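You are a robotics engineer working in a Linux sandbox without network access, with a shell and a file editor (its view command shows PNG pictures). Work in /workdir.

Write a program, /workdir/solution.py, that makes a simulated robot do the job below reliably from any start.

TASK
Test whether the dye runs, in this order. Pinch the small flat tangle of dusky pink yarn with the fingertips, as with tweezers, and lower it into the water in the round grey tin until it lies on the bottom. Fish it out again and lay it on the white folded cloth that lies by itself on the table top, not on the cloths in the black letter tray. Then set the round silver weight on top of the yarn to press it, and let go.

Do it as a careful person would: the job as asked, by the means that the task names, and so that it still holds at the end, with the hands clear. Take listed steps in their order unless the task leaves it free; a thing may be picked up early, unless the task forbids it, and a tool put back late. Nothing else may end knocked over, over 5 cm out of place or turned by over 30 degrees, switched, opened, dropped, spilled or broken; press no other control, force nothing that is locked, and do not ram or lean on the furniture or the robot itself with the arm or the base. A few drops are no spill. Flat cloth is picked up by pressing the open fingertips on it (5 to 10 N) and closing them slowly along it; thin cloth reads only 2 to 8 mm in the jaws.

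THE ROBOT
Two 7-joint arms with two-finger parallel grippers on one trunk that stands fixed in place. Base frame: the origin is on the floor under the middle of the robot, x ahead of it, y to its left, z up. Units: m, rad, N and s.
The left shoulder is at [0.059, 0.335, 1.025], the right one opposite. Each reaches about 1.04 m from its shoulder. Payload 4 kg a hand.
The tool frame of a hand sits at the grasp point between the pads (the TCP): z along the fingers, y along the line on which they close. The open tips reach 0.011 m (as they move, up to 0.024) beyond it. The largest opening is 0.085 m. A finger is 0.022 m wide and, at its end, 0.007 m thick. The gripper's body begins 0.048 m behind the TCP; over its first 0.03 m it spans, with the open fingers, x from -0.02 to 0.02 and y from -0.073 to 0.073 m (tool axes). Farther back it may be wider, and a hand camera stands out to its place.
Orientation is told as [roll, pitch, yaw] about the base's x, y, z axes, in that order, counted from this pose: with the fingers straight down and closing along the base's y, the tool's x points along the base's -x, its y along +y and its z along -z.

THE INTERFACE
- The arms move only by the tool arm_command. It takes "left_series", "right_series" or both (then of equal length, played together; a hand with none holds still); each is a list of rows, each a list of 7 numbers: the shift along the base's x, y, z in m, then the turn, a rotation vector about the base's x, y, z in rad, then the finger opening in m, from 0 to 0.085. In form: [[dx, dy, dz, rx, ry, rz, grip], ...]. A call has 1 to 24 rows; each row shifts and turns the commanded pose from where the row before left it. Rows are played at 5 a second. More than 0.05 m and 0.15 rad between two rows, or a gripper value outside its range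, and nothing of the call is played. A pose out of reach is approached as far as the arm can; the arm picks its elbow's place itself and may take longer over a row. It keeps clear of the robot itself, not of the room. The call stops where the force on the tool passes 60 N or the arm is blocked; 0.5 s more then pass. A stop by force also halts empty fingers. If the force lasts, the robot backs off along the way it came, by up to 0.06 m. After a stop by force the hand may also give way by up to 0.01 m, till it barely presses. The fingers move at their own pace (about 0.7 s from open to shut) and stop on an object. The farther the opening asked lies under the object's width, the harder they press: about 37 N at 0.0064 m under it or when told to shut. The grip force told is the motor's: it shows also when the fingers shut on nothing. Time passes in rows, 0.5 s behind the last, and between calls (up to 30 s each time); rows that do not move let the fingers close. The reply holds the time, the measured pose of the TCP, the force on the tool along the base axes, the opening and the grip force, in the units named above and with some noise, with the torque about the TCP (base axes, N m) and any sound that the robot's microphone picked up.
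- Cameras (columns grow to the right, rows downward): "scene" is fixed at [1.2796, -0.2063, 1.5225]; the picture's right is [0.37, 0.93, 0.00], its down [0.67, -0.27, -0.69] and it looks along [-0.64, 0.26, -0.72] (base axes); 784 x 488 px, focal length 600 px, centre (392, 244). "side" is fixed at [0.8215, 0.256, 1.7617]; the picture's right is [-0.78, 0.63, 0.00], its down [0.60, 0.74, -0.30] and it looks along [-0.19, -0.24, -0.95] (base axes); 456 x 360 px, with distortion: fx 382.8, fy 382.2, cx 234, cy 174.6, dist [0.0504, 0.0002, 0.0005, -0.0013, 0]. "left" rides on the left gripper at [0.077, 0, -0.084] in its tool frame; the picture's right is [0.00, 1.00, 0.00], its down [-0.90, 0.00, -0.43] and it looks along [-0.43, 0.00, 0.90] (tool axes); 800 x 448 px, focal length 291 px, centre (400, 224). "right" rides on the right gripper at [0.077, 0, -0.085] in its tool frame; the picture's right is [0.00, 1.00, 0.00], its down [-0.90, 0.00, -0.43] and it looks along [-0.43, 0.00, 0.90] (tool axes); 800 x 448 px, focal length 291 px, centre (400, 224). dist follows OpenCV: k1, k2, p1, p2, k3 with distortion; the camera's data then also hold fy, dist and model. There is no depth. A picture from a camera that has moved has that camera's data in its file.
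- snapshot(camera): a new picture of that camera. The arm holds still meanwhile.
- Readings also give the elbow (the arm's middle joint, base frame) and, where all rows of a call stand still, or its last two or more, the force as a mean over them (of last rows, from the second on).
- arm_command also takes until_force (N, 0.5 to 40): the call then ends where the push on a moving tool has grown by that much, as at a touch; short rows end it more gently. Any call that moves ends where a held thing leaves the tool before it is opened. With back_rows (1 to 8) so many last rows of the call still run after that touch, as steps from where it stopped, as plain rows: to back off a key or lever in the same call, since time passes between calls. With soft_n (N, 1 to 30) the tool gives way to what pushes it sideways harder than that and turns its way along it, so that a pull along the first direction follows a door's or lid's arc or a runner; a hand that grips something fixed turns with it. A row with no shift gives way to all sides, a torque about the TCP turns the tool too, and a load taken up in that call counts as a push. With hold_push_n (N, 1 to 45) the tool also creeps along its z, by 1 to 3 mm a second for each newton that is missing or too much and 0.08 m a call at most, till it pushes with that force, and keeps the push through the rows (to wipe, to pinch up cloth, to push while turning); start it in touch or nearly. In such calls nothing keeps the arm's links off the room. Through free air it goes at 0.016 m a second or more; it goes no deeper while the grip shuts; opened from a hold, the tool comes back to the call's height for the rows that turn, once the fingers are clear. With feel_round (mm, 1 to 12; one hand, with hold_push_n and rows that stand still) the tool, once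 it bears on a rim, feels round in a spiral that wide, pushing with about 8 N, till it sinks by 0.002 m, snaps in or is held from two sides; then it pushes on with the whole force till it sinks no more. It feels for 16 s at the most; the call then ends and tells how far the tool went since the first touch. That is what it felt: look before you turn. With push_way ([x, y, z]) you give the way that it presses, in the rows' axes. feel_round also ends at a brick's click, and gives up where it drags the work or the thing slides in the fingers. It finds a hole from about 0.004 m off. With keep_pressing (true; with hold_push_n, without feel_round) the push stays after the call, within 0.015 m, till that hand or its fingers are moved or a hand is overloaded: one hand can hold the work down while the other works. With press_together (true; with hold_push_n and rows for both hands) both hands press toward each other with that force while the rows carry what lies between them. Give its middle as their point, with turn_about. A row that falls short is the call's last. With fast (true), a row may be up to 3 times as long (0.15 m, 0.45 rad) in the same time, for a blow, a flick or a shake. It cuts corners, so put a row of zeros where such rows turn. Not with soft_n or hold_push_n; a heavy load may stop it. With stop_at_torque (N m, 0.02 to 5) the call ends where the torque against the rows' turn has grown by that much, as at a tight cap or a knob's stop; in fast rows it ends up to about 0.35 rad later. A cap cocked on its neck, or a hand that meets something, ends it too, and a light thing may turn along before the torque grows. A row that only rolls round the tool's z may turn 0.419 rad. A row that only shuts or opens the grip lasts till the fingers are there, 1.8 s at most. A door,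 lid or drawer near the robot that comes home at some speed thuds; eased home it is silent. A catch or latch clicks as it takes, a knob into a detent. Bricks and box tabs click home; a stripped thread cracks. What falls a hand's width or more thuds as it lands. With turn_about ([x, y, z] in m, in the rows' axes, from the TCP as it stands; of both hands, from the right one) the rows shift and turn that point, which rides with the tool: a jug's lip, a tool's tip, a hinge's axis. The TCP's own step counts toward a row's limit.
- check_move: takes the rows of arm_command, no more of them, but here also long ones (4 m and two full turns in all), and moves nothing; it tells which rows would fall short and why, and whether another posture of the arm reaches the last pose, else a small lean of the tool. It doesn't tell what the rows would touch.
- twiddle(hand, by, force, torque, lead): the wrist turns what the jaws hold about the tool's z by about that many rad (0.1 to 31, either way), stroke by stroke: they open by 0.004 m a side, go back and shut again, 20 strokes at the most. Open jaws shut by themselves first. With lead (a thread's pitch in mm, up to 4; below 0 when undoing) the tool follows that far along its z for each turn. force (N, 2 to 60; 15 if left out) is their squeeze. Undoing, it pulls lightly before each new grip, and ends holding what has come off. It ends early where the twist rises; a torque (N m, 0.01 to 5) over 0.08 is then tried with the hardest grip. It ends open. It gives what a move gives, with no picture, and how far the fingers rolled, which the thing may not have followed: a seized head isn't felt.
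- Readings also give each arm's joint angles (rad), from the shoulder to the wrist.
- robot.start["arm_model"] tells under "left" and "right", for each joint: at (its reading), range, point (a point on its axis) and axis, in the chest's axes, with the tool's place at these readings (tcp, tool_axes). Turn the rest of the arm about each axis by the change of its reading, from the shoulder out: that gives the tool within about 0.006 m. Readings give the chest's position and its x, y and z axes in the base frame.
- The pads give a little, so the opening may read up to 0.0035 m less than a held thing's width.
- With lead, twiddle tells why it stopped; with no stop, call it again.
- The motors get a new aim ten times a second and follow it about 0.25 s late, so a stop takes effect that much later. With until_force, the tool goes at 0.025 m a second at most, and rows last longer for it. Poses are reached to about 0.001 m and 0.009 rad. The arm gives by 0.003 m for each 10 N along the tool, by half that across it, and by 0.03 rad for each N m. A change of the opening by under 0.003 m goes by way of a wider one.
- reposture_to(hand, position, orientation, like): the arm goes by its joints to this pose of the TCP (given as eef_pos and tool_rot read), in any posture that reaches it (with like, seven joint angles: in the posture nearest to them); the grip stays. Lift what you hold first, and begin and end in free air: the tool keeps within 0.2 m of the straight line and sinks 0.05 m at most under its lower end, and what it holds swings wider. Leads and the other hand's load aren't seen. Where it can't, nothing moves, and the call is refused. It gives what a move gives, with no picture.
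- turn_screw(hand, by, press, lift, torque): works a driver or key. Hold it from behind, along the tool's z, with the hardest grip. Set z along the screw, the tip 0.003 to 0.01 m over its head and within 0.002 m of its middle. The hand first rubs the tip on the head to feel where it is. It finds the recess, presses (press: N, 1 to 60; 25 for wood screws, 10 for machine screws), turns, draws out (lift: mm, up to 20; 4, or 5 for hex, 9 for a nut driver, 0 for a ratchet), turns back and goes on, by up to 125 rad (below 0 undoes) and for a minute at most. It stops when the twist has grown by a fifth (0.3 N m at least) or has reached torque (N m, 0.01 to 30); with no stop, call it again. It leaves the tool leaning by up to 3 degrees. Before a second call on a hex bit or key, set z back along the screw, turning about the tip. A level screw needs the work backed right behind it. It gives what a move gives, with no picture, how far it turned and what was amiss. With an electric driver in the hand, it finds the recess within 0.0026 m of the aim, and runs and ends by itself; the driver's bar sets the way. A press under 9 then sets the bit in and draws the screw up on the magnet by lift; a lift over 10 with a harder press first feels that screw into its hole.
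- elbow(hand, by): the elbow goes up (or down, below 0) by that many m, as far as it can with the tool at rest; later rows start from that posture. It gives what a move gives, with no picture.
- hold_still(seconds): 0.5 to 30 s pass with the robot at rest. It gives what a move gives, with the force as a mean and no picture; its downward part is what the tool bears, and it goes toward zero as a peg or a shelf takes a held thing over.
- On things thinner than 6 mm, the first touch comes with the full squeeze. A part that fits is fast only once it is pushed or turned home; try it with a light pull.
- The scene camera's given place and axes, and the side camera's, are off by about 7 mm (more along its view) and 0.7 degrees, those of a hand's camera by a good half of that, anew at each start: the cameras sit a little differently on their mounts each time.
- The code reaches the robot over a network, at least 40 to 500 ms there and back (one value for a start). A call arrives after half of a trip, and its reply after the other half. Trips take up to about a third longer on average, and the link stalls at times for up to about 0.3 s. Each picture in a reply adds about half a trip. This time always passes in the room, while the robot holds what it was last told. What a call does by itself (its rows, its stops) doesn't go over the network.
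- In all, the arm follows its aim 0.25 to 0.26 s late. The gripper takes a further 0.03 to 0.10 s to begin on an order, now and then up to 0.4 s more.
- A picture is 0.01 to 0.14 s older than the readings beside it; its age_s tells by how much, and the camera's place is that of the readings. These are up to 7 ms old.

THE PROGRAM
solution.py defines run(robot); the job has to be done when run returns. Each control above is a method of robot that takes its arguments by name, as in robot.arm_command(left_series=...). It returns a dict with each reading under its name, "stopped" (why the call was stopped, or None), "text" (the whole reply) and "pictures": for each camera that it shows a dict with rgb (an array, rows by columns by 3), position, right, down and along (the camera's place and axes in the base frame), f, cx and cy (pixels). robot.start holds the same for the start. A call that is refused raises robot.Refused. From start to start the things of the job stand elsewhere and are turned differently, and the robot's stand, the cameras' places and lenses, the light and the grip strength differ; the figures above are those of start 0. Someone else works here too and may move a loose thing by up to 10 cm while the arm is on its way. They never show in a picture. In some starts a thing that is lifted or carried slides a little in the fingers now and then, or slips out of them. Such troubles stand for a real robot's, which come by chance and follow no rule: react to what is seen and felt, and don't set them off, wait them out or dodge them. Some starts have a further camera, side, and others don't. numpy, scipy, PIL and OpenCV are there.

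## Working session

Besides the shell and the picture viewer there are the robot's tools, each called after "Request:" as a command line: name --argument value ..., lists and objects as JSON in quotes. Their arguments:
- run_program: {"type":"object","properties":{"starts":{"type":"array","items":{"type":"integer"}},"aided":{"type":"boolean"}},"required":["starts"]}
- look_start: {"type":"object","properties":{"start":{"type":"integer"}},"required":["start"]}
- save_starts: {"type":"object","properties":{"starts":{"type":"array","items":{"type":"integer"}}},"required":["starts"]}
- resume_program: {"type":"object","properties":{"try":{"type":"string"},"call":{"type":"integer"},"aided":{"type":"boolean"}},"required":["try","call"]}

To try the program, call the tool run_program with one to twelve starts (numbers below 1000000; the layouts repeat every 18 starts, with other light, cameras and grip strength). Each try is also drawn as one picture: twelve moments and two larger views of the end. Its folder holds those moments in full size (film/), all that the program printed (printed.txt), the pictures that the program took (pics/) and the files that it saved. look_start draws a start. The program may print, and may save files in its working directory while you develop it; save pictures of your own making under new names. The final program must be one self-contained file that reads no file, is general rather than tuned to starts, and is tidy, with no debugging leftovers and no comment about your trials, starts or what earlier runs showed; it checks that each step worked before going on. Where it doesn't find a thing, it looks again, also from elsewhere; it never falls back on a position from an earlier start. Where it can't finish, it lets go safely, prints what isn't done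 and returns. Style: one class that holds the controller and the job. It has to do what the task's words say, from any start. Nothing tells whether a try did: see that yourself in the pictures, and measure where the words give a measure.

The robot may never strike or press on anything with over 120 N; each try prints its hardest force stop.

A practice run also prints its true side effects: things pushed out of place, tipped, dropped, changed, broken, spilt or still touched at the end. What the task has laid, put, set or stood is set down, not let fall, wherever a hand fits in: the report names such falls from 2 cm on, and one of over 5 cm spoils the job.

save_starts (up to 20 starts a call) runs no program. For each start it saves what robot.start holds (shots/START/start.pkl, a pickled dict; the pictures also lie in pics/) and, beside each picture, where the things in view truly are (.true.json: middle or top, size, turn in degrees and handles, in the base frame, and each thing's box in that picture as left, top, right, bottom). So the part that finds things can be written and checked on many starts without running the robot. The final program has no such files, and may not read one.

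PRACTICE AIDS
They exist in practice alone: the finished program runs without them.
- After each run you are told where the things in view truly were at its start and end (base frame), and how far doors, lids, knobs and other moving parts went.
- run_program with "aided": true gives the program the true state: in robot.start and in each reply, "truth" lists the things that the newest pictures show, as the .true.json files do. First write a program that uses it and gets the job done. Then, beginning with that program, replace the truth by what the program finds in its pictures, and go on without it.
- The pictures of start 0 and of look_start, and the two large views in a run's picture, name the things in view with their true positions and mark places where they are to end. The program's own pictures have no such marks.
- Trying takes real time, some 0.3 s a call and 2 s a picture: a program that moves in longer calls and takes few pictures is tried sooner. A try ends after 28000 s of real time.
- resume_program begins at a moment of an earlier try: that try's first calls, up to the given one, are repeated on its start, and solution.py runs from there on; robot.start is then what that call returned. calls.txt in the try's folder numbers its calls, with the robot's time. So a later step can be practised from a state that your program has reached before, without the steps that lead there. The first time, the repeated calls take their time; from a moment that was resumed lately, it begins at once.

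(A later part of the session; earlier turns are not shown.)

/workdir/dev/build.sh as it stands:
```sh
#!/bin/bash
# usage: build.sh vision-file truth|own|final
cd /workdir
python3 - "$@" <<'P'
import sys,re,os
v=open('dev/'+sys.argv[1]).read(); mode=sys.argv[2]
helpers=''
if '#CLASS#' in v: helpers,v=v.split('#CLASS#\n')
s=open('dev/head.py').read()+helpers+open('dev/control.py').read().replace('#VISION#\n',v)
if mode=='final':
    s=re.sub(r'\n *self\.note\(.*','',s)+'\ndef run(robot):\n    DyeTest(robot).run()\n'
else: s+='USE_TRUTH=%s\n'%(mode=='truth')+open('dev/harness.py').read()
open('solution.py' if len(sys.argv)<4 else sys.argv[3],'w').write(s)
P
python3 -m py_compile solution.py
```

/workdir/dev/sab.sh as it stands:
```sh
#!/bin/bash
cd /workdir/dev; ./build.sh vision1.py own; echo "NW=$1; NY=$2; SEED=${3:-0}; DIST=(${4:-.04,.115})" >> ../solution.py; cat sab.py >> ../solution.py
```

```bash
cd /workdir; cat dev/vision1.py; cat dev/sab.py; cat dev/harness.py
```

```text
def project(camera, points):
    """The pixels at which a camera shows points of the base frame; far outside if behind it."""
    rays = points - camera["position"]
    depth = np.maximum(rays @ camera["along"], 1e-3)
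    x, y = rays @ camera["right"] / depth, rays @ camera["down"] / depth
    if camera.get("dist") is not None:
        k1, k2, p1, p2, k3 = (list(camera["dist"]) + [0.0] * 5)[:5]
        r2 = np.minimum(x * x + y * y, 2.0)
        radial = 1 + r2 * (k1 + r2 * (k2 + r2 * k3))
        x, y = (x * radial + 2 * p1 * x * y + p2 * (r2 + 2 * x * x),
                y * radial + 2 * p2 * x * y + p1 * (r2 + 2 * y * y))
    pixels = np.stack([camera["f"] * x + camera["cx"], camera.get("fy", camera["f"]) * y + camera["cy"]], -1)
    return np.clip(pixels - 0.5, -9000, 9000).astype(np.float32)


def sample(image, pixels):
    return cv2.remap(image, pixels[..., 0], pixels[..., 1], cv2.INTER_LINEAR)


def grid(centre, half, cell):
    """The x and y of a grid's cells: rows run along x, columns along y."""
    steps = [cell * np.arange(-int(h / cell), int(h / cell) + 1) for h in half]
    return np.stack(np.meshgrid(centre[0] + steps[0], centre[1] + steps[1], indexing="ij"), -1)


def top_view(picture, cells, height):
    """The picture as seen from straight above on a level plane, and which cells of it count."""
    pixels = project(picture, np.dstack([cells, np.full(cells.shape[:2], height)]))
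    seen = sample(picture["free"], pixels) > 0.99
    image = picture["image"]
    if seen.any():
        pixels_per_cell = np.median(np.linalg.norm(np.gradient(pixels, axis=1), axis=-1)[seen])
        image = cv2.GaussianBlur(image, (0, 0), max(0.4 * pixels_per_cell, 0.3))
    seen = cv2.erode(seen.astype(np.float32), np.ones((5, 5)))
    return sample(image, pixels), seen


def box_corners(xs, ys, zs):
    return np.array(list(itertools.product(xs, ys, zs)))


def palest(colours):
    """The usual colour of the palest fifth of these pixels."""
    light = colours.min(1)
    return np.median(colours[light >= np.percentile(light, 80)], axis=0) + 1


def ramp(values, low, high):
    return np.clip((values - low) / (high - low), 0, 1)


def average(values, kernel, factors=1.0):
    """The mean of the values around each cell, weighted by the kernel."""
    kernel = np.float32(factors * kernel / kernel.sum())
    return cv2.filter2D(np.float32(values), -1, kernel, borderType=cv2.BORDER_CONSTANT)


def seen_average(values, seen, kernel):
    return average(values * seen, kernel) / np.maximum(average(seen, kernel), 0.1)


def pinkness(image):
    """How much each cell has the yarn's colour: dusky, reddish, and neither brown nor bright red."""
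    red, green, blue = np.moveaxis(np.log(cv2.GaussianBlur(image, (0, 0), 0.7) + 0.06), -1, 0)
    tint = red - green - np.maximum(green - blue, 0) - 0.5 * np.maximum(blue - green - 0.08, 0)
    return ramp(tint, 0.03, 0.1) * ramp(red - green, 0.62, 0.48) * ramp(green, -0.15, -0.3)


def edge_field(image, seen, faint):
    """Edges as complex numbers: the size nears 1 on a clear edge, the phase is twice its direction."""
    logs = cv2.GaussianBlur(np.log(image + 0.1), (0, 0), 0.7)
    slope = (np.gradient(logs, axis=0) + 1j * np.gradient(logs, axis=1)).astype(np.complex64)
    square = (slope ** 2).mean(2)
    return seen * square / (np.abs(square) + faint ** 2)


def ring(inner, outer, cell):
    """A kernel that covers the ring between two radii."""
    radii = np.linalg.norm(grid((0, 0), (outer + 2 * cell,) * 2, cell), axis=-1)
    return np.exp(-0.5 * ((radii - np.clip(radii, inner, outer)) / (0.6 * cell)) ** 2)


def ring_match(field, seen, inner, outer, cell, facing=None):
    """How well the edges around each cell run along a ring, or the part of it that faces one way,
    and how much of that is seen."""
    kernel = ring(inner, outer, cell)
    angles = np.angle(grid((0, 0), (outer + 2 * cell,) * 2, cell) @ [1, 1j])
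    if facing is not None:
        kernel = kernel * np.maximum(np.cos(angles - facing), 0)
    match = average(field.real, kernel, np.cos(2 * angles)) + average(field.imag, kernel, np.sin(2 * angles))
    return match, average(seen, kernel)


def oblong_match(across, white, plain, seen, cell):
    """How well a cloth, lengthwise along the rows, fits around each cell.

    `across` is positive on edges that cross that direction and negative on those that follow it.
    """
    sides, shares = [], []
    for axis, sign, size, other in ((0, 1, CLOTH_LENGTH, CLOTH_WIDTH), (1, -1, CLOTH_WIDTH, CLOTH_LENGTH)):
        run, play = [1, 1], [1, 1]
        run[axis], play[axis] = int(0.9 * other / cell) | 1, 3
        edge = cv2.GaussianBlur(cv2.dilate(np.float32(np.maximum(sign * across, 0)), np.ones(play)), (3, 3), 0)
        edge, beside, share = (cv2.blur(layer, run, borderType=cv2.BORDER_CONSTANT) for layer in (edge, white, seen))
        bare = 0.35 + 0.65 * ramp(beside / np.maximum(share, 0.05), 0.3, 0.8)
        for way in (-1, 1):
            steps = way * round(size / 2 / cell)
            sides.append(np.roll(edge, -steps, axis) * np.roll(bare, -steps - 4 * way, axis))
            shares.append(np.roll(share, -steps, axis))
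    outline = np.sqrt(np.abs(np.multiply(sides, shares))).sum(0) / np.maximum(np.sum(shares, axis=0), 2.4)
    inside = (int((CLOTH_WIDTH - 0.04) / cell) | 1, int((CLOTH_LENGTH - 0.04) / cell) | 1)
    return outline ** 2 * ramp(cv2.blur(plain, inside) / np.maximum(cv2.blur(seen, inside), 0.1), 0.6, 0.92)


def peak(score, cells):
    """The place of the highest score, between cells, and that score."""
    i, j = np.unravel_index(score[1:-1, 1:-1].argmax(), np.subtract(score.shape, 2))
    near, place = score[i:i + 3, j:j + 3], cells[i + 1, j + 1]
    for (a, b), neighbour in ((near[::2, 1], cells[i + 2, j + 1]), (near[1, ::2], cells[i + 1, j + 2])):
        offset = (b - a) / max(4 * near[1, 1] - 2 * (a + b), 1e-9)
        place = place + np.clip(offset, -1, 1) * (neighbour - cells[i + 1, j + 1])
    return place, float(near[1, 1])


#CLASS#
    # ---------------------------------------------------------------- seeing

    def calibrate(self, hand, pictures):
        """Find how the hand's camera sits on its mount from where it sees the open fingertips."""
        brightest = np.max([cv2.GaussianBlur(p["image"].mean(2), (0, 0), 1) for p in pictures], axis=0)
        camera, shifts = pictures[-1], grid((0, 0), (40, 40), 1)
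        rows, targets = [], []
        for side in (-1, 1):
            inner, outer, tip = side * OPEN / 2, side * (OPEN / 2 + PAD_THICKNESS), tip_reach(OPEN)
            corners = np.array([(-1, inner, tip - 0.02), (-1, inner, tip), (1, inner, tip), (1, outer, tip),
                                (1, outer, tip - 0.007)]) * [PAD_HALF_WIDTH, 1, 1]
            corners = camera["tcp"] + corners @ camera["axes"].T
            outline = project(camera, corners)
            contrast = 0.0
            for a, b in zip(outline, outline[1:]):
                outward = side * np.array([b[1] - a[1], a[0] - b[0]]) / np.linalg.norm(b - a)
                for point in np.linspace(a, b, 12)[2:-2]:
                    out, into = (sample(brightest, np.float32(point + shifts + k * outward)) for k in (1.5, -1.5))
                    contrast = contrast + (out - into) / (out + into + 0.1) / 32
            if contrast.max() < 0.1:
                return
            # The camera lies on the ray that leaves the fingertip's corner the way it is seen.
            shift = shifts[np.unravel_index(contrast.argmax(), contrast.shape)] / camera["f"]
            x, y, depth = (corners[2] - camera["position"]) @ camera["frame"]
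            rows += [(-1, 0, x / depth + shift[0]), (0, -1, y / depth + shift[1])]
            targets += [shift[0] * depth, shift[1] * depth]
            self.note("contrast", contrast.max())
        self.mount[hand] = self.mount[hand] + np.linalg.lstsq(np.array(rows), targets, rcond=None)[0]

    def prepare(self, camera, picture):
        """Add to a picture its colours relative to the white table and a mask of what the hand hides."""
        picture = dict(picture, camera=camera)
        picture["frame"] = np.column_stack([picture["right"], picture["down"], picture["along"]])
        rgb = picture["rgb"].astype(np.float32)
        cast = palest(rgb[rgb.max(2) < 250])
        picture["image"] = rgb / (cast * palest(rgb.reshape(-1, 3)).mean() / cast.mean())
        hidden = np.zeros(rgb.shape[:2], np.uint8)
        if camera in HANDS:
            picture.update(position=picture["position"] + picture["frame"] @ self.mount[camera],
                           tcp=self.position(camera), axes=self.axes(camera))
            for body in self.bodies_in_view(camera):
                cv2.fillConvexPoly(hidden, cv2.convexHull(project(picture, body).astype(np.int32)), 1)
        picture["free"] = 1 - cv2.dilate(hidden, np.ones((9, 9))).astype(np.float32)
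        return picture

    def bodies_in_view(self, hand):
        """Corner points of the fingers, their links, the palm and what is held, in the base frame."""
        half, tip = self.width(hand) / 2, tip_reach(self.width(hand))
        bodies = [box_corners((-0.02, 0.02), (-0.05, 0.05), (-0.048, -0.07))]
        for side in (-1, 1):
            pad = box_corners((-0.012, 0.012), (half, half + 0.013), (tip, tip - 0.045))
            link = np.r_[box_corners((-0.018, 0.018), (half, half + 0.02), (tip - 0.04,)),
                         box_corners((-0.02, 0.02), (0.005, 0.07), (-0.058,))]
            bodies += [pad * [1, side, 1], link * [1, side, 1]]
        bodies = [self.position(hand) + body @ self.axes(hand).T for body in bodies]
        if self.held and self.held[0] == hand:
            if self.held[1] == "yarn":
                body = box_corners((-0.062, 0.062), (-0.017, 0.017), (-0.008, 0.012))
            else:
                rim = np.array([WEIGHT_RADIUS * level(a) for a in np.linspace(0, 2 * np.pi, 24)])
                body = np.r_[rim - KNOB_HEIGHT * UP, 0.9 * rim - 0.028 * UP, 0.3 * rim]
            turn = Rotation.from_euler("z", self.attitude(hand)[0]).as_matrix()
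            bodies.append(self.position(hand) + 0.015 * self.axes(hand)[:, 2] + body @ turn.T)
        return bodies

    # Each finder gives a place within `half` of `centre`, and a score that is over 1 if it is sure.

    def find_tin(self, picture, centre, half):
        """The tin: a sharp circle of its radius at the height of its rim, with a grey wall inside."""
        cell = 0.002
        cells = grid(centre, np.add(half, TIN_RADIUS), cell)
        image, seen = top_view(picture, cells, self.table + TIN_HEIGHT)
        rim, share = ring_match(edge_field(image, seen, 0.04), seen, TIN_RADIUS - 0.002, TIN_RADIUS, cell)
        grey = ramp(image.max(2), 0.8, 0.6) * ramp(image.max(2), 0.08, 0.16)
        wall = seen_average(grey, seen, ring(TIN_RADIUS - 0.008, TIN_RADIUS - 0.003, cell))
        place, score = peak(rim / np.maximum(share, 0.6) * ramp(wall, 0.2, 0.6), cells)
        return np.array([*place, 0.0]), score / 0.6

    def find_weight(self, picture, centre, half):
        """The weight: a round, restless, grey patch of mirror images with white around it."""
        cell = 0.002
        cells = grid(centre, np.add(half, 0.05), cell)
        image, seen = top_view(picture, cells, self.table + 0.015)
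        field = edge_field(image, seen, 0.05)
        arcs = [ring_match(field, seen, 0.02, 0.034, cell, facing)[0] for facing in np.arange(6) * np.pi / 3]
        middle, whole = ring(0, 0.022, cell), ring(0, 0.03, cell)
        one_way = np.hypot(average(field.real, whole), average(field.imag, whole))
        red, green, blue = np.moveaxis(np.log(image + 0.06), -1, 0)
        reddish = red - green - np.abs(green - blue) > 0.08
        brightness = average(image.mean(2), middle)
        place, score = peak(np.mean(arcs, axis=0) * ramp(np.min(arcs, axis=0), 0.0, 0.1)
                            * ramp(cv2.erode(average(np.abs(field), ring(0, 0.01, cell)), np.ones((7, 7))), 0.08, 0.2)
                            * ramp(one_way, 0.42, 0.25)
                            * ramp(brightness, 0.9, 0.78) * ramp(brightness, 0.18, 0.3)
                            * ramp(average(reddish, whole), 0.2, 0.08)
                            * ramp(seen_average(image.min(2) > 0.55, seen, ring(0.042, 0.055, cell)), 0.3, 0.6),
                            cells)
        if score > 0.05 and picture["position"][2] < self.table + 0.35:
            place = self.find_knob(picture, place)
        return np.array([*place, 0.0]), score / 0.18

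    def find_knob(self, picture, middle):
        """The weight's knob from close by: a light ring on the darker dome, off its middle if it is tilted."""
        cell = 0.0005
        cells = grid(middle, (0.038, 0.038), cell)
        image, seen = top_view(picture, cells, self.weight_base(middle) + KNOB_HEIGHT)
        field = edge_field(image, seen, 0.04)
        light = ramp(image.mean(2), 0.4, 0.62) * ramp(image.mean(2), 1.08, 0.95)
        score = (ring_match(field, seen, 0.004, 0.0055, cell)[0] + ring_match(field, seen, 0.0075, 0.0085, cell)[0]
                 + 0.5 * (average(light, ring(0.0058, 0.007, cell)) - average(light, ring(0.0095, 0.0115, cell))))
        return peak(score - 10 * np.linalg.norm(cells - middle, axis=-1), cells)[0]

    def find_yarn(self, picture, centre, half):
        """The yarn: a pink oval of its size with no pink around it."""
        cell = 0.002
        cells = grid(centre, np.add(half, YARN_LENGTH / 2), cell)
        image, seen = top_view(picture, cells, self.table + 0.012)
        pink = pinkness(image) * seen
        offsets = grid((0, 0), (0.07, 0.07), cell) @ [1, 1j]
        found = []
        for angle in np.radians(np.arange(0, 180, 15)):
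            local = offsets * np.exp(-1j * angle)
            oval, wider = (np.hypot(local.real / (YARN_LENGTH / 2 + more), local.imag / (YARN_WIDTH / 2 + more)) < 1
                           for more in (0, 0.016))
            found.append((*peak(average(pink, oval) - average(pink, wider & ~oval), cells), angle))
        place, score, angle = max(found, key=lambda option: option[1])
        # Measure it finely at its own height, by the outline of its pink strands.
        cells = grid(place, (0.07, 0.07), 0.001)
        image, seen = top_view(picture, cells, self.support(place) + 0.008)
        local = (cells - place) @ [1, 1j] * np.exp(-1j * angle)
        strands = (pinkness(image) * seen > 0.5) & (np.hypot(local.real / 0.066, local.imag / 0.032) < 1)
        _, labels = cv2.connectedComponents(cv2.morphologyEx(np.uint8(strands), cv2.MORPH_CLOSE, np.ones((5, 5))))
        solid = np.uint8((labels > 0) & (np.bincount(labels.ravel())[labels] > 150))
        if not solid.any():
            return None, 0.0
        points = cells[cv2.fillConvexPoly(solid, cv2.convexHull(cv2.findNonZero(solid)), 1) > 0]
        spreads, directions = np.linalg.eigh(np.cov(points.T))
        width, length = 4 * np.sqrt(np.abs(spreads))
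        self.note("size", length, width)
        if not (0.07 < length < 0.12 and 0.02 < width < 0.055):
            return None, 0.0
        return np.array([*points.mean(0), np.arctan2(directions[1, 1], directions[0, 1])]), score / 0.35

    def find_cloth(self, picture, centre, half):
        """The cloth: a plain white oblong of its size, whose faint edges have bare table beside them."""
        cells = grid(centre, np.add(half, 0.14), 0.002)
        image, seen = top_view(picture, cells, self.table + 0.008)
        for name in ("yarn", "weight"):
            if name in self.known and not (self.held and self.held[1] == name):
                seen[np.linalg.norm(cells - self.known[name][:2], axis=-1) < 0.055] = 0
        field = edge_field(image, seen, 0.012)
        white = seen * ramp(image.min(2), 0.5, 0.7)
        layers = np.float32(np.dstack([field.real, field.imag, white, white * (np.abs(field) < 0.5), seen]))
        layers = cv2.blur(layers, (2, 2))
        found = []
        for angle in np.radians(np.arange(0, 180, 3)):
            turn = np.array([level(angle)[:2], level(angle + np.pi / 2)[:2]])
            turned = centre + grid((0, 0), np.abs(turn) @ half + 0.14, 0.004) @ turn
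            pixels = np.float32((turned - cells[0, 0]) / 0.002 + 0.5)[..., ::-1]
            cosine, sine, *others = (sample(layer, pixels) for layer in np.moveaxis(layers, -1, 0).copy())
            score = oblong_match(cosine * np.cos(2 * angle) + sine * np.sin(2 * angle), *others, 0.004)
            place, score = peak(score * (np.abs(turned - centre) <= half).all(-1), turned)
            found.append((np.array([*place, angle]), score / 0.45))
        return max(found, key=lambda option: option[1])

    def weight_covers_yarn(self, picture):
        """Whether the weight stands where the yarn's middle was, and only the yarn's ends show around it."""
        weight, yarn = self.known["weight"], self.known["yarn"]
        offset = (weight - yarn)[:2] @ [1, 1j] * np.exp(-1j * yarn[2])
        cells = grid(weight, (0.11, 0.11), 0.001)
        image, seen = top_view(picture, cells, self.support(yarn) + 0.008)
        radii = np.linalg.norm(cells - weight[:2], axis=-1)[pinkness(image) * seen > 0.5]
        close, far = np.histogram(radii, (WEIGHT_RADIUS, 0.07, 0.11))[0]
        self.note("covers", offset.real, offset.imag, close, far)
        return abs(offset.real) < 0.018 and abs(offset.imag) < 0.01 and close > 60 + 2 * far

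ROUNDS=40
class Sab(Dev):
    def setup(s):
        s.rng=np.random.default_rng(int(abs(s.position('left')[0])*1e4)+SEED); s.nw=NW; s.ny=NY
    def lift_weight(s,hand):
        lean,hang=super().lift_weight(hand)
        s.note('lifted',s.width(hand),s.truth('weight'),s.position(hand)+KNOB_DEPTH*s.axes(hand)[:,2])
        if s.nw>0:
            s.nw-=1; y,c=s.known['yarn'],s.known['cloth']; k=s.nw%3
            if k==0:
                a=max([c[2]+i*np.pi/2 for i in range(4)],key=lambda a:level(a)@level(s.rng.uniform(.7,1.9))); half=CLOTH_LENGTH/2 if abs(np.sin(a-c[2]))<.5 else CLOTH_WIDTH/2
                p=c[:2]+(half+s.rng.uniform(0,.02))*level(a)[:2]
            elif k==1: p=y[:2]+s.rng.choice([-1,1])*s.rng.uniform(.018,.04)*level(y[2]+np.pi/2)[:2]+s.rng.uniform(-.02,.02)*level(y[2])[:2]
            else: p=y[:2]+s.rng.uniform(.045,.07)*level(y[2]+(np.pi if np.cos(y[2])<0 else 0))[:2]
            s.move(hand,np.array([*p,s.position(hand)[2]]),(s.bearing(hand,p),max(lean,s.least_lean(hand,p)),0),step=.025)
            s.release(hand,.05); raise RuntimeError('~w%d'%k)
        return lean,hang
    def pinch_yarn(s,hand,target,sink):
        pinch=super().pinch_yarn(hand,target,sink)
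        if s.ny>0 and (s.steps_done==1 or s.ny>NY/2):
            s.ny-=1; t=s.known['tin']; d=s.rng.uniform(*DIST); p=t[:2]+d*level(s.rng.uniform(.9,1.9))[:2]
            att=(s.bearing(hand,p)+s.rng.uniform(-.2,1.0),pinch[0],pinch[1])
            s.travel(hand,s.tcp_over(p,att,s.table+HOVER,PINCHED),att); s.release(hand,.05); s.known['yarn']=np.array([*p,att[0]]); raise RuntimeError('~y%.3f'%d)
        return pinch
def run(robot):
    spy=Spy(robot); job=Sab(spy); job.setup()
    import builtins
    globals()['print']=lambda *a:(None if 'Setback' in a[0] else builtins.print(*a),spy.lines.append('PRINT '+' '.join(map(str,a))))
    try: job.run()
    except Exception: print(traceback.format_exc()[-600:])
    open('trace.txt','w').write('\n'.join(spy.lines)+'\n')
    st={k:v for k,v in robot.start.items() if k!='text'}
    pickle.dump(dict(start=st,table=job.table,known=job.known,pics=job.pics,cases=job.cases),open('log.pkl','wb'))

import pickle, traceback
NAMES={'yarn tangle':'yarn','striped tin':'tin','folded cotton':'cloth','pattern weight':'weight'}
class Spy:
    def __init__(s,robot):
        s.r=robot; s.start=robot.start; s.Refused=robot.Refused; s.truth={}; s.lines=[]; s.take(robot.start)
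    def take(s,r):
        for t in r.get('truth') or []:
            if t['name'] in NAMES: s.truth[NAMES[t['name']]]=t
    def __getattr__(s,n):
        f=getattr(s.r,n)
        def g(**k):
            r=f(**k); s.take(r)
            if n=='arm_command':
                h='left' if 'left_series' in k else 'right'
                short=[v for kk,v in r.items() if 'out of reach' in kk]
                s.lines.append('%s t%.1f n%d %s %s F%s w%.4f g%.0f q%s %s %s'%(h[0],r['time'],len(k[h+'_series']),k.get('until_force',''),r[h+'_eef_pos'],r[h+'_wrist_force'],r[h+'_width'],r[h+'_grip_force'],str(np.round(r[h+'_joint angles'],1).tolist()).replace(' ','')+' e%.2f'%r[h+'_elbow'][2],(r['stopped'] or '').split('; the commanded')[0].replace('the force on the tool changed by as much as was asked','touch')[:110],('SHORT %s'%short if short else '')+''.join(' SOUND %s'%v for kk,v in r.items() if 'sound' in kk or 'heard' in kk)))
            elif n=='reposture_to': s.lines.append('PRINT reposture %s'%r[k['hand']+'_joint angles'])
            return r
        return g
class Dev(DyeTest):
    def __init__(s,robot):
        super().__init__(robot); s.pics=[]; s.cases=[]
    def note(s,*a):
        s.robot.lines.append('NOTE '+' '.join(x if isinstance(x,str) else str(np.round(x,4)) for x in a))
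    def picture(s,camera):
        p=super().picture(camera); p['id']=len(s.pics)
        q={k:v for k,v in p.items() if k in('position','right','down','along','f','cx','cy','fy','dist','camera','tcp','axes','opening','held','id')}
        if camera in HANDS: q['mount']=s.mount[camera].copy()
        q['opening']=s.width(camera); q['held']=s.held
        q['png']=cv2.imencode('.png',p['rgb'])[1]; q['truth']=dict(s.robot.truth); q['time']=s.state['time']; s.pics.append(q)
        s.note('pic',str(p['id']),camera,*['%s %s y%s t%s'%(n,t['centre'],t['yaw'],t['tilt']) for n,t in s.robot.truth.items() if n in('yarn','weight')])
        return p
    def truth(s,n):
        t=s.robot.truth.get(n); return '%s %s t%s'%(n,t['centre'],t['tilt']) if t else ''
    def detect(s,name,pictures,centre,half):
        got,sc=super().detect(name,pictures,centre,half); t=s.robot.truth.get(name); true=None
        if t is not None:
            true=np.array([*t['centre'][:2],np.radians(t['yaw']+(90 if name=='yarn' else 0))])
        s.cases.append(dict(name=name,ids=[p['id'] for p in pictures],centre=centre,half=half,got=got,score=sc,true=true,known=dict(s.known),table=s.table,step=s.steps_done))
        if got is not None and true is not None: s.note('det',name,'%.2f'%sc,'err',np.round(1000*(got[:2]-true[:2]),1),np.degrees(wrap(got[2]-true[2],np.pi)).round() if name in('yarn','cloth') else '')
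        else: s.note('det',name,'%.2f'%sc,'none' if got is None else got)
        return got,sc
def run(robot):
    spy=Spy(robot); job=Dev(spy)
    import builtins
    globals()['print']=lambda *a:(builtins.print(*a),spy.lines.append('PRINT '+' '.join(map(str,a))))
    try: job.run()
    except Exception: print(traceback.format_exc()[-600:])
    open('trace.txt','w').write('\n'.join(spy.lines)+'\n')
    st={k:v for k,v in robot.start.items() if k!='text'}
    pickle.dump(dict(start=st,table=job.table,known=job.known,pics=job.pics,cases=job.cases),open('log.pkl','wb'))
```

```bash
cd /workdir; sed -n '/def inside_cloth/,/#VISION#/p' dev/control.py; cat dev/rep.py; cat dev/ev.py; ls runs
```

```text
    def inside_cloth(self, place):
        """How far a place lies inside the cloth's edge; below zero outside it."""
        cloth = self.known["cloth"]
        offset = np.array([place[0] - cloth[0], place[1] - cloth[1], 0.0])
        return min(CLOTH_LENGTH / 2 - abs(offset @ level(cloth[2])),
                   CLOTH_WIDTH / 2 - abs(offset @ level(cloth[2] + np.pi / 2)))

    def yarn_on_cloth(self):
        yarn = self.known["yarn"]
        end = YARN_LENGTH / 2 * level(yarn[2])[:2]
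        return min(self.inside_cloth(yarn[:2] + end), self.inside_cloth(yarn[:2] - end)) > 0

    def weight_near_yarn(self):
        return {"yarn", "weight"} <= self.known.keys() and gap(self.known["yarn"], self.known["weight"]) < 0.08

    def support(self, place):
        """The height of the underside of the yarn if it lies at this place."""
        if "tin" in self.known and self.in_tin(place):
            return self.table + AFLOAT
        if "cloth" in self.known and self.inside_cloth(place) > 0:
            return self.table + CLOTH_HEIGHT
        return self.table

    def weight_base(self, place):
        """The height of the underside of the weight if it stands at this place."""
        on_yarn = "yarn" in self.known and gap(place, self.known["yarn"]) < 0.025
        return self.support(place) + YARN_HEIGHT * on_yarn

    def plan_pinch(self, hand, lean_wanted):
        """Choose (place, attitude, opening) for the squarest pinch that the arm can make."""
        yarn, options = self.known["yarn"], []
        bearing = self.bearing(hand, yarn)
        for along, skew, flip, lean, roll in itertools.product(
                (0, -0.012, 0.012, -0.024, 0.024), np.radians([0, -10, 10, -20, 20, -30, 30]), (0, np.pi),
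                lean_wanted + np.radians(np.arange(-45, 46, 5)), np.radians([0, -5, 5, -10, 10, -18, 18])):
            turn = wrap(yarn[2] + skew + flip - bearing)
            if abs(turn) < 1.9 and -0.01 < lean < 0.9:
                cost = ((along / 0.012) ** 2 + (skew / 0.17) ** 2 + (roll / 0.07) ** 2
                        + ((lean - lean_wanted) / 0.14) ** 2 + 0.1 * abs(turn))
                options.append((cost, along, abs(skew), (bearing + turn, lean, roll)))
        options.sort(key=lambda option: option[0])
        for _, along, skew, attitude in options:
            place = yarn[:2] + along * level(yarn[2])[:2]
            opening = 0.054 + 0.03 * skew
            if self.reaches(hand, place, attitude) and self.clears_tin(
                    self.tcp_over(place, attitude, self.support(yarn) - 0.003, opening), attitude, opening):
                return place, attitude, opening
        raise RuntimeError("the %s hand has no way to the yarn" % hand)

    def plan_laying(self, hand, name, pinch, shifts):
        """Choose (place, attitude) to lay the held yarn in the middle of the tin or the cloth.

        The yarn is level at the lean and roll of its pinch, its middle `overhang` ahead of the fingers.
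        """
        lean, roll, overhang = pinch
        middle = self.known[name]
        bearing = self.bearing(hand, middle)
        options = sorted(itertools.product(np.radians(np.arange(-40, 41, 2)), shifts),
                         key=lambda option: (option[0] / 0.1) ** 2 + (option[1] / 0.012) ** 2)
        for change, shift in options:
            attitude = (bearing, lean + change, roll)
            place = middle[:2] + (shift - overhang) * level(bearing)[:2]
            tcp = self.tcp_over(place, attitude, self.table + TIN_FLOOR, 0.054)
            if self.reaches(hand, place, attitude) and self.clears_tin(tcp, attitude, 0.054):
                return place, attitude
        raise RuntimeError("the %s hand has no way to the %s" % (hand, name))

#VISION#
import sys,glob,re,pickle,numpy as np
for d in sorted(glob.glob('/workdir/runs/'+sys.argv[1]+'*')):
    try: L=open(d+'/trace.txt').read().splitlines()
    except FileNotFoundError: print(d,'no trace'); continue
    t=[l for l in L if l[:3] in('l t','r t')][-1].split()[1]
    out=[]
    for i,l in enumerate(L):
        if l.startswith('PRINT') and 'Done' not in l: out.append(l[6:90])
        elif l.startswith(('NOTE bottom','NOTE set','NOTE covers')): out.append(re.sub(r'yarn \[.*, (.*)\]',r'\1',l[5:]))
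        elif l.startswith('NOTE det'):
            w=l.split(); sc=float(w[3])
            if 'err' in l:
                e=np.array(re.search(r'\[(.*)\]',l).group(1).split(),float)
                if sc>1 and np.hypot(*e)>{'yarn':9,'tin':9,'weight':11,'cloth':15}[w[2]]: out.append('!'+l[9:])
            if sc<1.15 and not (w[2]=='tin' and sc<1 and L[i+1].startswith('NOTE size')): out.append('%s:%.2f'%(w[2],sc))
        elif 'SHORT' in l or 'SOUND' in l or 'blocked' in l: out.append(l[:9]+l[l.find('q['):][:120])
    Q=np.array([[*map(float,m.group(1).split(',')),float(m.group(2))] for m in (re.search(r'q\[(.*?)\] e([\d.]+)',l) for l in L) if m])
    print(d.split('/')[-1],t,'j2min %.1f j1max %.1f j3max %.1f elb %.2f'%(Q[2:,1].min(),abs(Q[:,0]).max(),abs(Q[:,2]).max(),Q[:,7].min()),'|'.join(out)[:700])
from off import *
import time
m=load_module(); names=sys.argv[1].split(','); rows={}; verbose='-v' in sys.argv; false={}
def blank(p,true,n):
    p=dict(p); r={'yarn':.05,'tin':.085,'weight':.04,'cloth':.14}[n]
    pts=np.array([[*true[:2],z]+r*m.level(a) for a in np.linspace(0,6.28,16) for z in (.74,.8)])
    p['free']=cv2.fillConvexPoly(p['free'].copy(),cv2.convexHull(m.project(p,pts).astype(np.int32)),0); return p
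for t in tries(m,*[a for a in sys.argv[2:] if a[0]!='-']):
    fixed=set()
    for c in t.d['cases']:
        n=c['name']
        if n not in names: continue
        if c['true'] is None: continue
        if t.name=='010_start32' and c['ids'][0]>12 or t.name=='007_start32' and c['ids'][0]>15: continue
        sets=[([t.pic(i) for i in c['ids']],None)]
        if n not in fixed and '-f' in sys.argv:
            fixed.add(n); sets+=[([t.job.prepare(k,p)],k) for k,p in t.d['start']['pictures'].items() if k not in m.HANDS]
        for pics,cam in sets:
            t.job.known=dict(c['known']); t.job.table=c['table']; t0=time.time(); t.notes.clear()
            if n=='cloth':
                for k in('yarn','weight'):
                    tr=t.d['pics'][c['ids'][0]]['truth'].get(k)
                    if tr: t.job.known[k]=np.array([*tr['centre'][:2],0])
            g,sc=t.job.detect(n,pics,c['centre'],c['half']); e=np.full(2,999.) if g is None else 1000*(g[:2]-c['true'][:2])
            a=0 if g is None or n in('tin','weight') else np.degrees(m.wrap(g[2]-c['true'][2],np.pi))
            if n=='yarn' and g is not None: e=np.array([e@m.level(c['true'][2])[:2],e@m.level(c['true'][2]+np.pi/2)[:2]])
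            key=(n,cam or ('wide' if max(c['half'])>.2 else 'held' if pics[0].get('held') else 'near'))
            rows.setdefault(key,[]).append((*e,a,sc,time.time()-t0))
            lim={'yarn':10,'tin':8,'weight':(4 if pics[0]['tcp'][2]<1 else 15) if key[1]!='wide' else 25,'cloth':15}[n]*(1 if cam is None else 5)
            if verbose or (np.hypot(*e)>lim and sc>.9) or (sc<1.2 and not cam and key!=('tin','near')): print(t.name,c['ids'],key,np.round(e,1),round(a),'score %.2f'%sc)
            if '-n' in sys.argv:
                g,sc=t.job.detect(n,[blank(p,c['true'],n) for p in pics],c['centre'],c['half']); false.setdefault(key,[]).append((round(sc,2),t.name[-7:],c['ids'][0],None if g is None else g[:2].round(2).tolist()))
for k,v in sorted(rows.items()):
    v=np.array(v); ok=v[(np.hypot(v[:,0],v[:,1])<50)&(v[:,3]>1)]
    if len(ok): print(k,len(v),'ok',len(ok),'mean',ok[:,:3].mean(0).round(1),'sd',ok[:,:3].std(0).round(1),'max',np.abs(ok[:,:3]).max(0).round(1),'score min/med %.2f %.2f'%(ok[:,3].min(),np.median(ok[:,3])),'t %.1f'%v[:,4].mean(),'FALSE' if k in false else '',sorted(false.get(k,[]),key=lambda x:-x[0])[:2] or '')
    else: print(k,len(v),'none ok',v[:,3].round(2))
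002_start0
003_start5
004_start5
005_start1
005_start4
006_start18
006_start19
006_start20
006_start21
006_start24
006_start25
006_start26
006_start27
006_start28
006_start29
006_start30
006_start31
007_start22
007_start23
007_start32
007_start33
007_start34
007_start35
008_start32
009_start32
010_start32
010_start36
010_start37
010_start38
010_start39
010_start40
010_start41
010_start42
010_start43
010_start44
010_start45
010_start46
012_start122
012_start158
012_start176
012_start32
012_start47
012_start48
012_start49
013_start51
013_start52
013_start54
```

```bash
cd /workdir; grep -h "NOTE dome" runs/012*/trace.txt runs/010*/trace.txt | awk '{print $3,$4}' | sort -n | tr '\n' ';'; echo; grep -h "NOTE dome" runs/013*/trace.txt | awk '{print $3,$4}' | sort -n | tr '\n' ';'; echo; grep -h "NOTE set" runs/01[023]*/trace.txt | awk '{print $3}' | sort -n | tr '\n' ' '; dev/sab.sh 6 0
```

```text
0.0289 0.2618;0.0291 0.2618;0.0292 0.2618;0.0296 0.2618;0.0297 0.2618;0.0298 0.2618;0.0299 0.4189;0.03 0.2618;0.03 0.2618;0.0301 0.2618;0.0303 0.2618;0.0303 0.2618;0.0305 0.2618;0.0306 0.2618;0.0306 0.2618;0.0308 0.2618;0.0312 0.2618;0.0315 0.2618;0.0315 0.7679;0.0319 0.2618;0.0319 0.2618;0.0322 0.2618;
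0.0228 0.2618;0.0261 0.2618;0.0264 0.2618;0.0264 0.2618;0.0271 0.2618;0.0275 0.384;0.0313 0.2618;0.0326 0.2793;0.0334 0.2618;0.0336 0.2618;0.0336 0.2618;0.0344 0.2618;0.0347 0.2618;0.0348 0.2618;0.0354 0.2618;0.0356 0.2618;0.0358 0.2618;0.0363 0.2618;0.0364 0.2618;0.0365 0.2618;0.0371 0.2618;0.0372 0.2618;0.0373 0.2618;0.0379 0.2618;0.0401 0.2618;0.0527 0.2618;
0.0127 0.0231 0.0233 0.0234 0.0236 0.0237 0.0238 0.0238 0.0238 0.0238 0.0238 0.0239 0.0239 0.0239 0.0239 0.0239 0.024 0.024 0.024 0.0242 0.0262 0.0298 
```

Request:
run_program --starts '[67,55,56,57]' --aided true

```text
start 67: the program ran to its end; ended at 424 s after 227 calls; force stops 0; side effects: none; picture: runs/014_start67/film.png
truly, at the start (base frame, m): yarn tangle middle [0.65, -0.014, 0.746], turned -74.0 degrees; striped tin middle [0.663, -0.269, 0.767], turned 171.0 degrees; folded cotton middle [0.693, 0.222, 0.745], turned -92.0 degrees; pattern weight middle [0.583, 0.496, 0.766], turned -125.0 degrees
truly, at the end (base frame, m): yarn tangle middle [0.692, 0.224, 0.757], turned -98.0 degrees; striped tin middle [0.663, -0.269, 0.767], turned 171.0 degrees; folded cotton middle [0.691, 0.222, 0.745], turned -92.0 degrees; pattern weight middle [0.69, 0.226, 0.79], turned -152.0 degrees; calico piece middle [0.878, -0.275, 0.854], its own corners [[0.811, -0.15, 0.816], [0.81, -0.387, 0.806], [0.969, -0.394, 0.856], [0.976, -0.159, 0.86]], 78% lying open; pin pot middle [0.67, -0.4, 0.752], turned -90.0 degrees; stitched canvas middle [0.823, -0.59, 0.949], turned -93.0 degrees; table easel middle [0.835, -0.579, 0.98], turned -90.0 degrees; folded calico middle [0.958, -0.263, 0.849], turned -91.0 degrees; folded calico middle [0.95, -0.263, 0.828], turned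 -89.0 degrees; folded calico middle [0.963, -0.263, 0.809], turned -90.0 degrees
truly, parts that move: copy key slides from 0 (shut) to 2 (open) mm: -0 at the start, -0 to -0 on the way, -0 at the end; copier lid turns from 0 (shut) to 80 (open) degrees: -0 at the start, -0 to -0 on the way, -0 at the end
Done: the dipped yarn lies on the cloth under the weight.

start 55: the program ran to its end; ended at 309 s after 160 calls; force stops 0; side effects: none; picture: runs/014_start55/film.png
truly, at the start (base frame, m): yarn tangle middle [0.823, -0.11, 0.746], turned -140.0 degrees; striped tin middle [0.723, -0.299, 0.767], turned -169.0 degrees; folded cotton middle [0.77, 0.08, 0.745], turned -90.0 degrees; pattern weight middle [0.986, 0.192, 0.766], turned -83.0 degrees; pin pot middle [0.77, -0.5, 0.752], turned -90.0 degrees
truly, at the end (base frame, m): yarn tangle middle [0.769, 0.081, 0.757], turned -53.0 degrees; striped tin middle [0.723, -0.299, 0.767], turned -169.0 degrees; folded cotton middle [0.77, 0.08, 0.745], turned -90.0 degrees; pattern weight middle [0.767, 0.071, 0.789], turned -98.0 degrees; calico piece middle [0.978, -0.376, 0.854], its own corners [[0.911, -0.25, 0.816], [0.91, -0.488, 0.806], [1.069, -0.494, 0.856], [1.076, -0.26, 0.86]], 78% lying open
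truly, parts that move: copy key slides from 0 (shut) to 2 (open) mm: -0 at the start, -0 to -0 on the way, -0 at the end; copier power key slides from 0 (shut) to 2 (open) mm: -0 at the start, -0 to -0 on the way, -0 at the end; copier lid turns from 0 (shut) to 80 (open) degrees: -0 at the start, -0 to -0 on the way, -0 at the end
Done: the dipped yarn lies on the cloth under the weight.

start 56: the program ran to its end; ended at 278 s after 143 calls; force stops 0; side effects: none; picture: runs/014_start56/film.png
truly, at the start (base frame, m): yarn tangle middle [0.723, -0.062, 0.746], turned -109.0 degrees; striped tin middle [0.729, -0.236, 0.767], turned 20.0 degrees; folded cotton middle [0.7, 0.116, 0.745], turned -147.0 degrees; pattern weight middle [0.636, 0.418, 0.766], turned -17.0 degrees; pin pot middle [0.72, -0.4, 0.752], turned -90.0 degrees
truly, at the end (base frame, m): yarn tangle middle [0.698, 0.115, 0.757], turned -50.0 degrees; striped tin middle [0.729, -0.236, 0.767], turned 20.0 degrees; folded cotton middle [0.701, 0.115, 0.745], turned -147.0 degrees; pattern weight middle [0.701, 0.113, 0.789], turned -59.0 degrees; calico piece middle [0.928, -0.276, 0.854], its own corners [[0.861, -0.15, 0.816], [0.86, -0.387, 0.806], [1.019, -0.394, 0.856], [1.026, -0.16, 0.86]], 78% lying open; pin pot middle [0.72, -0.4, 0.752], turned -90.0 degrees; stitched canvas middle [0.873, -0.591, 0.949], turned -93.0 degrees; table easel middle [0.884, -0.579, 0.98], turned -90.0 degrees
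truly, parts that move: copy key slides from 0 (shut) to 2 (open) mm: -0 at the start, -0 to -0 on the way, -0 at the end; copier power key slides from 0 (shut) to 2 (open) mm: -0 at the start, -0 to -0 on the way, -0 at the end; copier lid turns from 0 (shut) to 80 (open) degrees: -0 at the start, -0 to -0 on the way, -0 at the end
Done: the dipped yarn lies on the cloth under the weight.

start 57: the program ran to its end; ended at 358 s after 186 calls; force stops 0; side effects: none; picture: runs/014_start57/film.png
truly, at the start (base frame, m): yarn tangle middle [0.744, -0.05, 0.746], turned 170.0 degrees; striped tin middle [0.722, -0.253, 0.767], turned -104.0 degrees; folded cotton middle [0.678, 0.163, 0.745], turned 83.0 degrees; pattern weight middle [0.685, 0.375, 0.766], turned -116.0 degrees
truly, at the end (base frame, m): yarn tangle middle [0.67, 0.156, 0.757], turned 136.0 degrees; striped tin middle [0.722, -0.253, 0.767], turned -104.0 degrees; folded cotton middle [0.674, 0.154, 0.745], turned 83.0 degrees; pattern weight middle [0.67, 0.158, 0.789], turned -169.0 degrees; calico piece middle [0.928, -0.275, 0.854], its own corners [[0.861, -0.15, 0.816], [0.86, -0.387, 0.806], [1.019, -0.394, 0.856], [1.026, -0.159, 0.86]], 78% lying open; pin pot middle [0.72, -0.4, 0.752], turned -90.0 degrees; stitched canvas middle [0.873, -0.59, 0.949], turned -93.0 degrees; table easel middle [0.885, -0.579, 0.98], turned -90.0 degrees
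truly, parts that move: copy key slides from 0 (shut) to 2 (open) mm: -0 at the start, -0 to -0 on the way, -0 at the end; copier power key slides from 0 (shut) to 2 (open) mm: -0 at the start, -0 to -0 on the way, -0 at the end
Done: the dipped yarn lies on the cloth under the weight.
```

```bash
cd /workdir; python3 dev/rep.py 014; for s in 67 55 56 57; do echo == $s; grep -E "PRINT|NOTE (lifted|dome|set|covers)" runs/014_start$s/trace.txt | cut -c1-140; done
```

```text
014_start55 t308.6 j2min 0.3 j1max 0.6 j3max 0.6 elb 1.11 bottom 0.0005 0.0 0.751 t2|l t108.1 q[0.2,1.3,0.2,0.5,-0.2,0.5,0.1] e1.13 stopped in row 8 (left hand): the arm was blocked |Setback: ~w2|!weight 1.66 err [ 3.8 11.4] |Setback: ~w1|!weight 1.93 err [ 11.4 -11.5] |Setback: the weight slipped out of the fingers|!weight 2.17 err [ 11.7 -10.9] |Setback: ~w0|!weight 1.95 err [ 1.5 15. ] |Setback: ~w2|!weight 1.79 err [ 2.7 12.7] |Setback: the weight slipped out of the fingers|!weight 2.22 err [ 10.5 -11. ] |!yarn 2.10 err [-7.1 -7.5] -5.0|Setback: ~w0|set 0.0272|covers 0.0066 0.0067 497 0|!weight 1.98 err [ 3.2 19.5] 
014_start56 t277.5 j2min 0.3 j1max 0.5 j3max 0.5 elb 1.16 bottom 0.0024 0.0 0.751 t1|Setback: ~w2|!weight 2.09 err [ 4.7 14.4] |Setback: ~w1|!weight 2.34 err [ 3.6 14.8] |Setback: ~w0|Setback: ~w2|!weight 2.15 err [ 3.3 13.6] |Setback: ~w1|Setback: ~w0|set 0.0222|covers -0.003 0.0038 499 0
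014_start57 t357.8 j2min 0.3 j1max 0.7 j3max 0.3 elb 1.15 Setback: the yarn no longer lies between the fingertips|bottom 0.0013 0.0 0.751 t1|Setback: ~w2|Setback: ~w1|Setback: ~w0|Setback: ~w2|Setback: ~w1|Setback: the weight slipped out of the fingers|Setback: the weight slipped out of the fingers|Setback: ~w0|Setback: the weight slipped out of the fingers|set 0.0239|covers 0.0002 -0.0 409 0
014_start67 t423.3 j2min 0.3 j1max 0.9 j3max 0.2 elb 1.15 reposture [0.213, 0.297, 0.079, 1.405, 0.049, 0.974, -0.155]|weight:0.92|Setback: the yarn no longer lies between the fingertips|weight:0.97|Setback: the yarn slipped out of the fingers|weight:0.87|bottom 0.0034 0.0 0.751 t1|Setback: the left hand has no way to the yarn|weight:0.70|Setback: the yarn slipped out of the fingers|weight:0.84|Setback: the yarn slipped out of the fingers|weight:0.78|Setback: ~w2|Setback: ~w1|Setback: ~w0|Setback: ~w2|Setback: ~w1|!yarn 2.00 err [-7.3 -8.2] 0.0|Setback: ~w0|set 0.0128|covers 0.0012 -0.0007 440 0
== 67
PRINT reposture [0.213, 0.297, 0.079, 1.405, 0.049, 0.974, -0.155]
PRINT Setback: the yarn no longer lies between the fingertips
PRINT Setback: the yarn slipped out of the fingers
PRINT Setback: the left hand has no way to the yarn
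PRINT Setback: the yarn slipped out of the fingers
PRINT Setback: the yarn slipped out of the fingers
NOTE dome 0.0259 0.2618
NOTE lifted 0.0159 weight [0.583, 0.499, 0.808] t0 [0.5857 0.4995 0.8297]
PRINT Setback: ~w2
NOTE dome 0.0369 0.2618
NOTE lifted 0.0164 weight [0.778, 0.214, 0.819] t0 [0.7794 0.214  0.8411]
PRINT Setback: ~w1
NOTE dome 0.039 0.2618
NOTE lifted 0.0158 weight [0.683, 0.185, 0.815] t12 [0.6843 0.1799 0.8422]
PRINT Setback: ~w0
NOTE dome 0.0404 0.2618
NOTE lifted 0.0155 weight [0.689, 0.349, 0.814] t12 [0.6919 0.3535 0.8425]
PRINT Setback: ~w2
NOTE dome 0.0348 0.2618
NOTE lifted 0.0161 weight [0.804, 0.219, 0.815] t13 [0.8106 0.2185 0.8375]
PRINT Setback: ~w1
NOTE dome 0.0437 0.2618
NOTE lifted 0.0141 weight [0.695, 0.259, 0.815] t21 [0.6969 0.2656 0.8453]
PRINT Setback: ~w0
NOTE dome 0.0376 0.2618
NOTE lifted 0.016 weight [0.699, 0.317, 0.82] t0 [0.7027 0.3167 0.8422]
NOTE set 0.0128
NOTE covers 0.0012 -0.0007 440 0
PRINT Done: the dipped yarn lies on the cloth under the weight.
== 55
NOTE dome 0.0283 0.7679
NOTE lifted 0.016 weight [0.986, 0.19, 0.809] t1 [0.9877 0.1899 0.8346]
PRINT Setback: ~w2
NOTE dome 0.0263 0.3491
NOTE lifted 0.016 weight [0.846, 0.112, 0.808] t0 [0.848  0.1118 0.8311]
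PRINT Setback: ~w1
NOTE dome 0.0391 0.2618
PRINT Setback: the weight slipped out of the fingers
NOTE dome 0.0375 0.2618
NOTE lifted 0.0157 weight [0.754, 0.115, 0.815] t14 [0.7527 0.1196 0.839 ]
PRINT Setback: ~w0
NOTE dome 0.0263 0.2618
NOTE lifted 0.0159 weight [0.785, 0.176, 0.808] t0 [0.7879 0.1754 0.8299]
PRINT Setback: ~w2
NOTE dome 0.0266 0.3491
NOTE lifted 0.016 weight [0.846, 0.118, 0.81] t0 [0.8493 0.1172 0.8329]
PRINT Setback: the weight slipped out of the fingers
NOTE dome 0.0394 0.2618
NOTE lifted 0.0155 weight [0.77, 0.12, 0.816] t15 [0.7698 0.1247 0.842 ]
PRINT Setback: ~w0
NOTE dome 0.0418 0.2618
NOTE lifted 0.0144 weight [0.776, 0.2, 0.816] t23 [0.7786 0.2072 0.8453]
NOTE set 0.0272
NOTE covers 0.0066 0.0067 497 0
PRINT Done: the dipped yarn lies on the cloth under the weight.
== 56
NOTE dome 0.0261 0.2618
NOTE lifted 0.0159 weight [0.635, 0.419, 0.808] t0 [0.6364 0.419  0.8293]
PRINT Setback: ~w2
NOTE dome 0.0257 0.2618
NOTE lifted 0.0161 weight [0.771, 0.166, 0.808] t0 [0.7707 0.1661 0.8299]
PRINT Setback: ~w1
NOTE dome 0.0324 0.2618
NOTE lifted 0.0161 weight [0.668, 0.144, 0.815] t13 [0.664  0.1467 0.8348]
PRINT Setback: ~w0
NOTE dome 0.0264 0.384
NOTE lifted 0.0159 weight [0.871, 0.199, 0.808] t0 [0.8725 0.1988 0.8307]
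PRINT Setback: ~w2
NOTE dome 0.0255 0.2618
NOTE lifted 0.0159 weight [0.765, 0.166, 0.809] t0 [0.7659 0.166  0.8309]
PRINT Setback: ~w1
NOTE dome 0.0373 0.2618
NOTE lifted 0.0156 weight [0.738, 0.095, 0.815] t14 [0.7442 0.0909 0.8392]
PRINT Setback: ~w0
NOTE dome 0.0366 0.2618
NOTE lifted 0.0158 weight [0.637, 0.204, 0.815] t13 [0.6347 0.2082 0.8395]
NOTE set 0.0222
NOTE covers -0.003 0.0038 499 0
PRINT Done: the dipped yarn lies on the cloth under the weight.
== 57
PRINT Setback: the yarn no longer lies between the fingertips
NOTE dome 0.0268 0.2618
NOTE lifted 0.016 weight [0.686, 0.372, 0.81] t0 [0.6878 0.3724 0.8318]
PRINT Setback: ~w2
NOTE dome 0.0377 0.2618
NOTE lifted 0.0159 weight [0.731, 0.212, 0.813] t11 [0.7364 0.2142 0.8388]
PRINT Setback: ~w1
NOTE dome 0.0269 0.2618
NOTE lifted 0.0161 weight [0.701, 0.116, 0.808] t0 [0.7021 0.1152 0.83  ]
PRINT Setback: ~w0
NOTE dome 0.0379 0.2618
NOTE lifted 0.0157 weight [0.682, 0.288, 0.813] t12 [0.6833 0.2926 0.8387]
PRINT Setback: ~w2
NOTE dome 0.0344 0.2618
NOTE lifted 0.016 weight [0.725, 0.182, 0.815] t14 [0.7324 0.1803 0.8376]
PRINT Setback: ~w1
NOTE dome 0.0414 0.2618
PRINT Setback: the weight slipped out of the fingers
NOTE dome 0.0392 0.2618
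PRINT Setback: the weight slipped out of the fingers
NOTE dome 0.0389 0.2618
NOTE lifted 0.016 weight [0.7, 0.134, 0.815] t13 [0.7066 0.1294 0.8406]
PRINT Setback: ~w0
NOTE dome 0.0378 0.2618
PRINT Setback: the weight slipped out of the fingers
NOTE dome 0.0387 0.2618
NOTE lifted 0.0156 weight [0.668, 0.276, 0.815] t13 [0.6699 0.2809 0.8406]
NOTE set 0.0239
NOTE covers 0.0002 -0.0 409 0
PRINT Done: the dipped yarn lies on the cloth under the weight.
```

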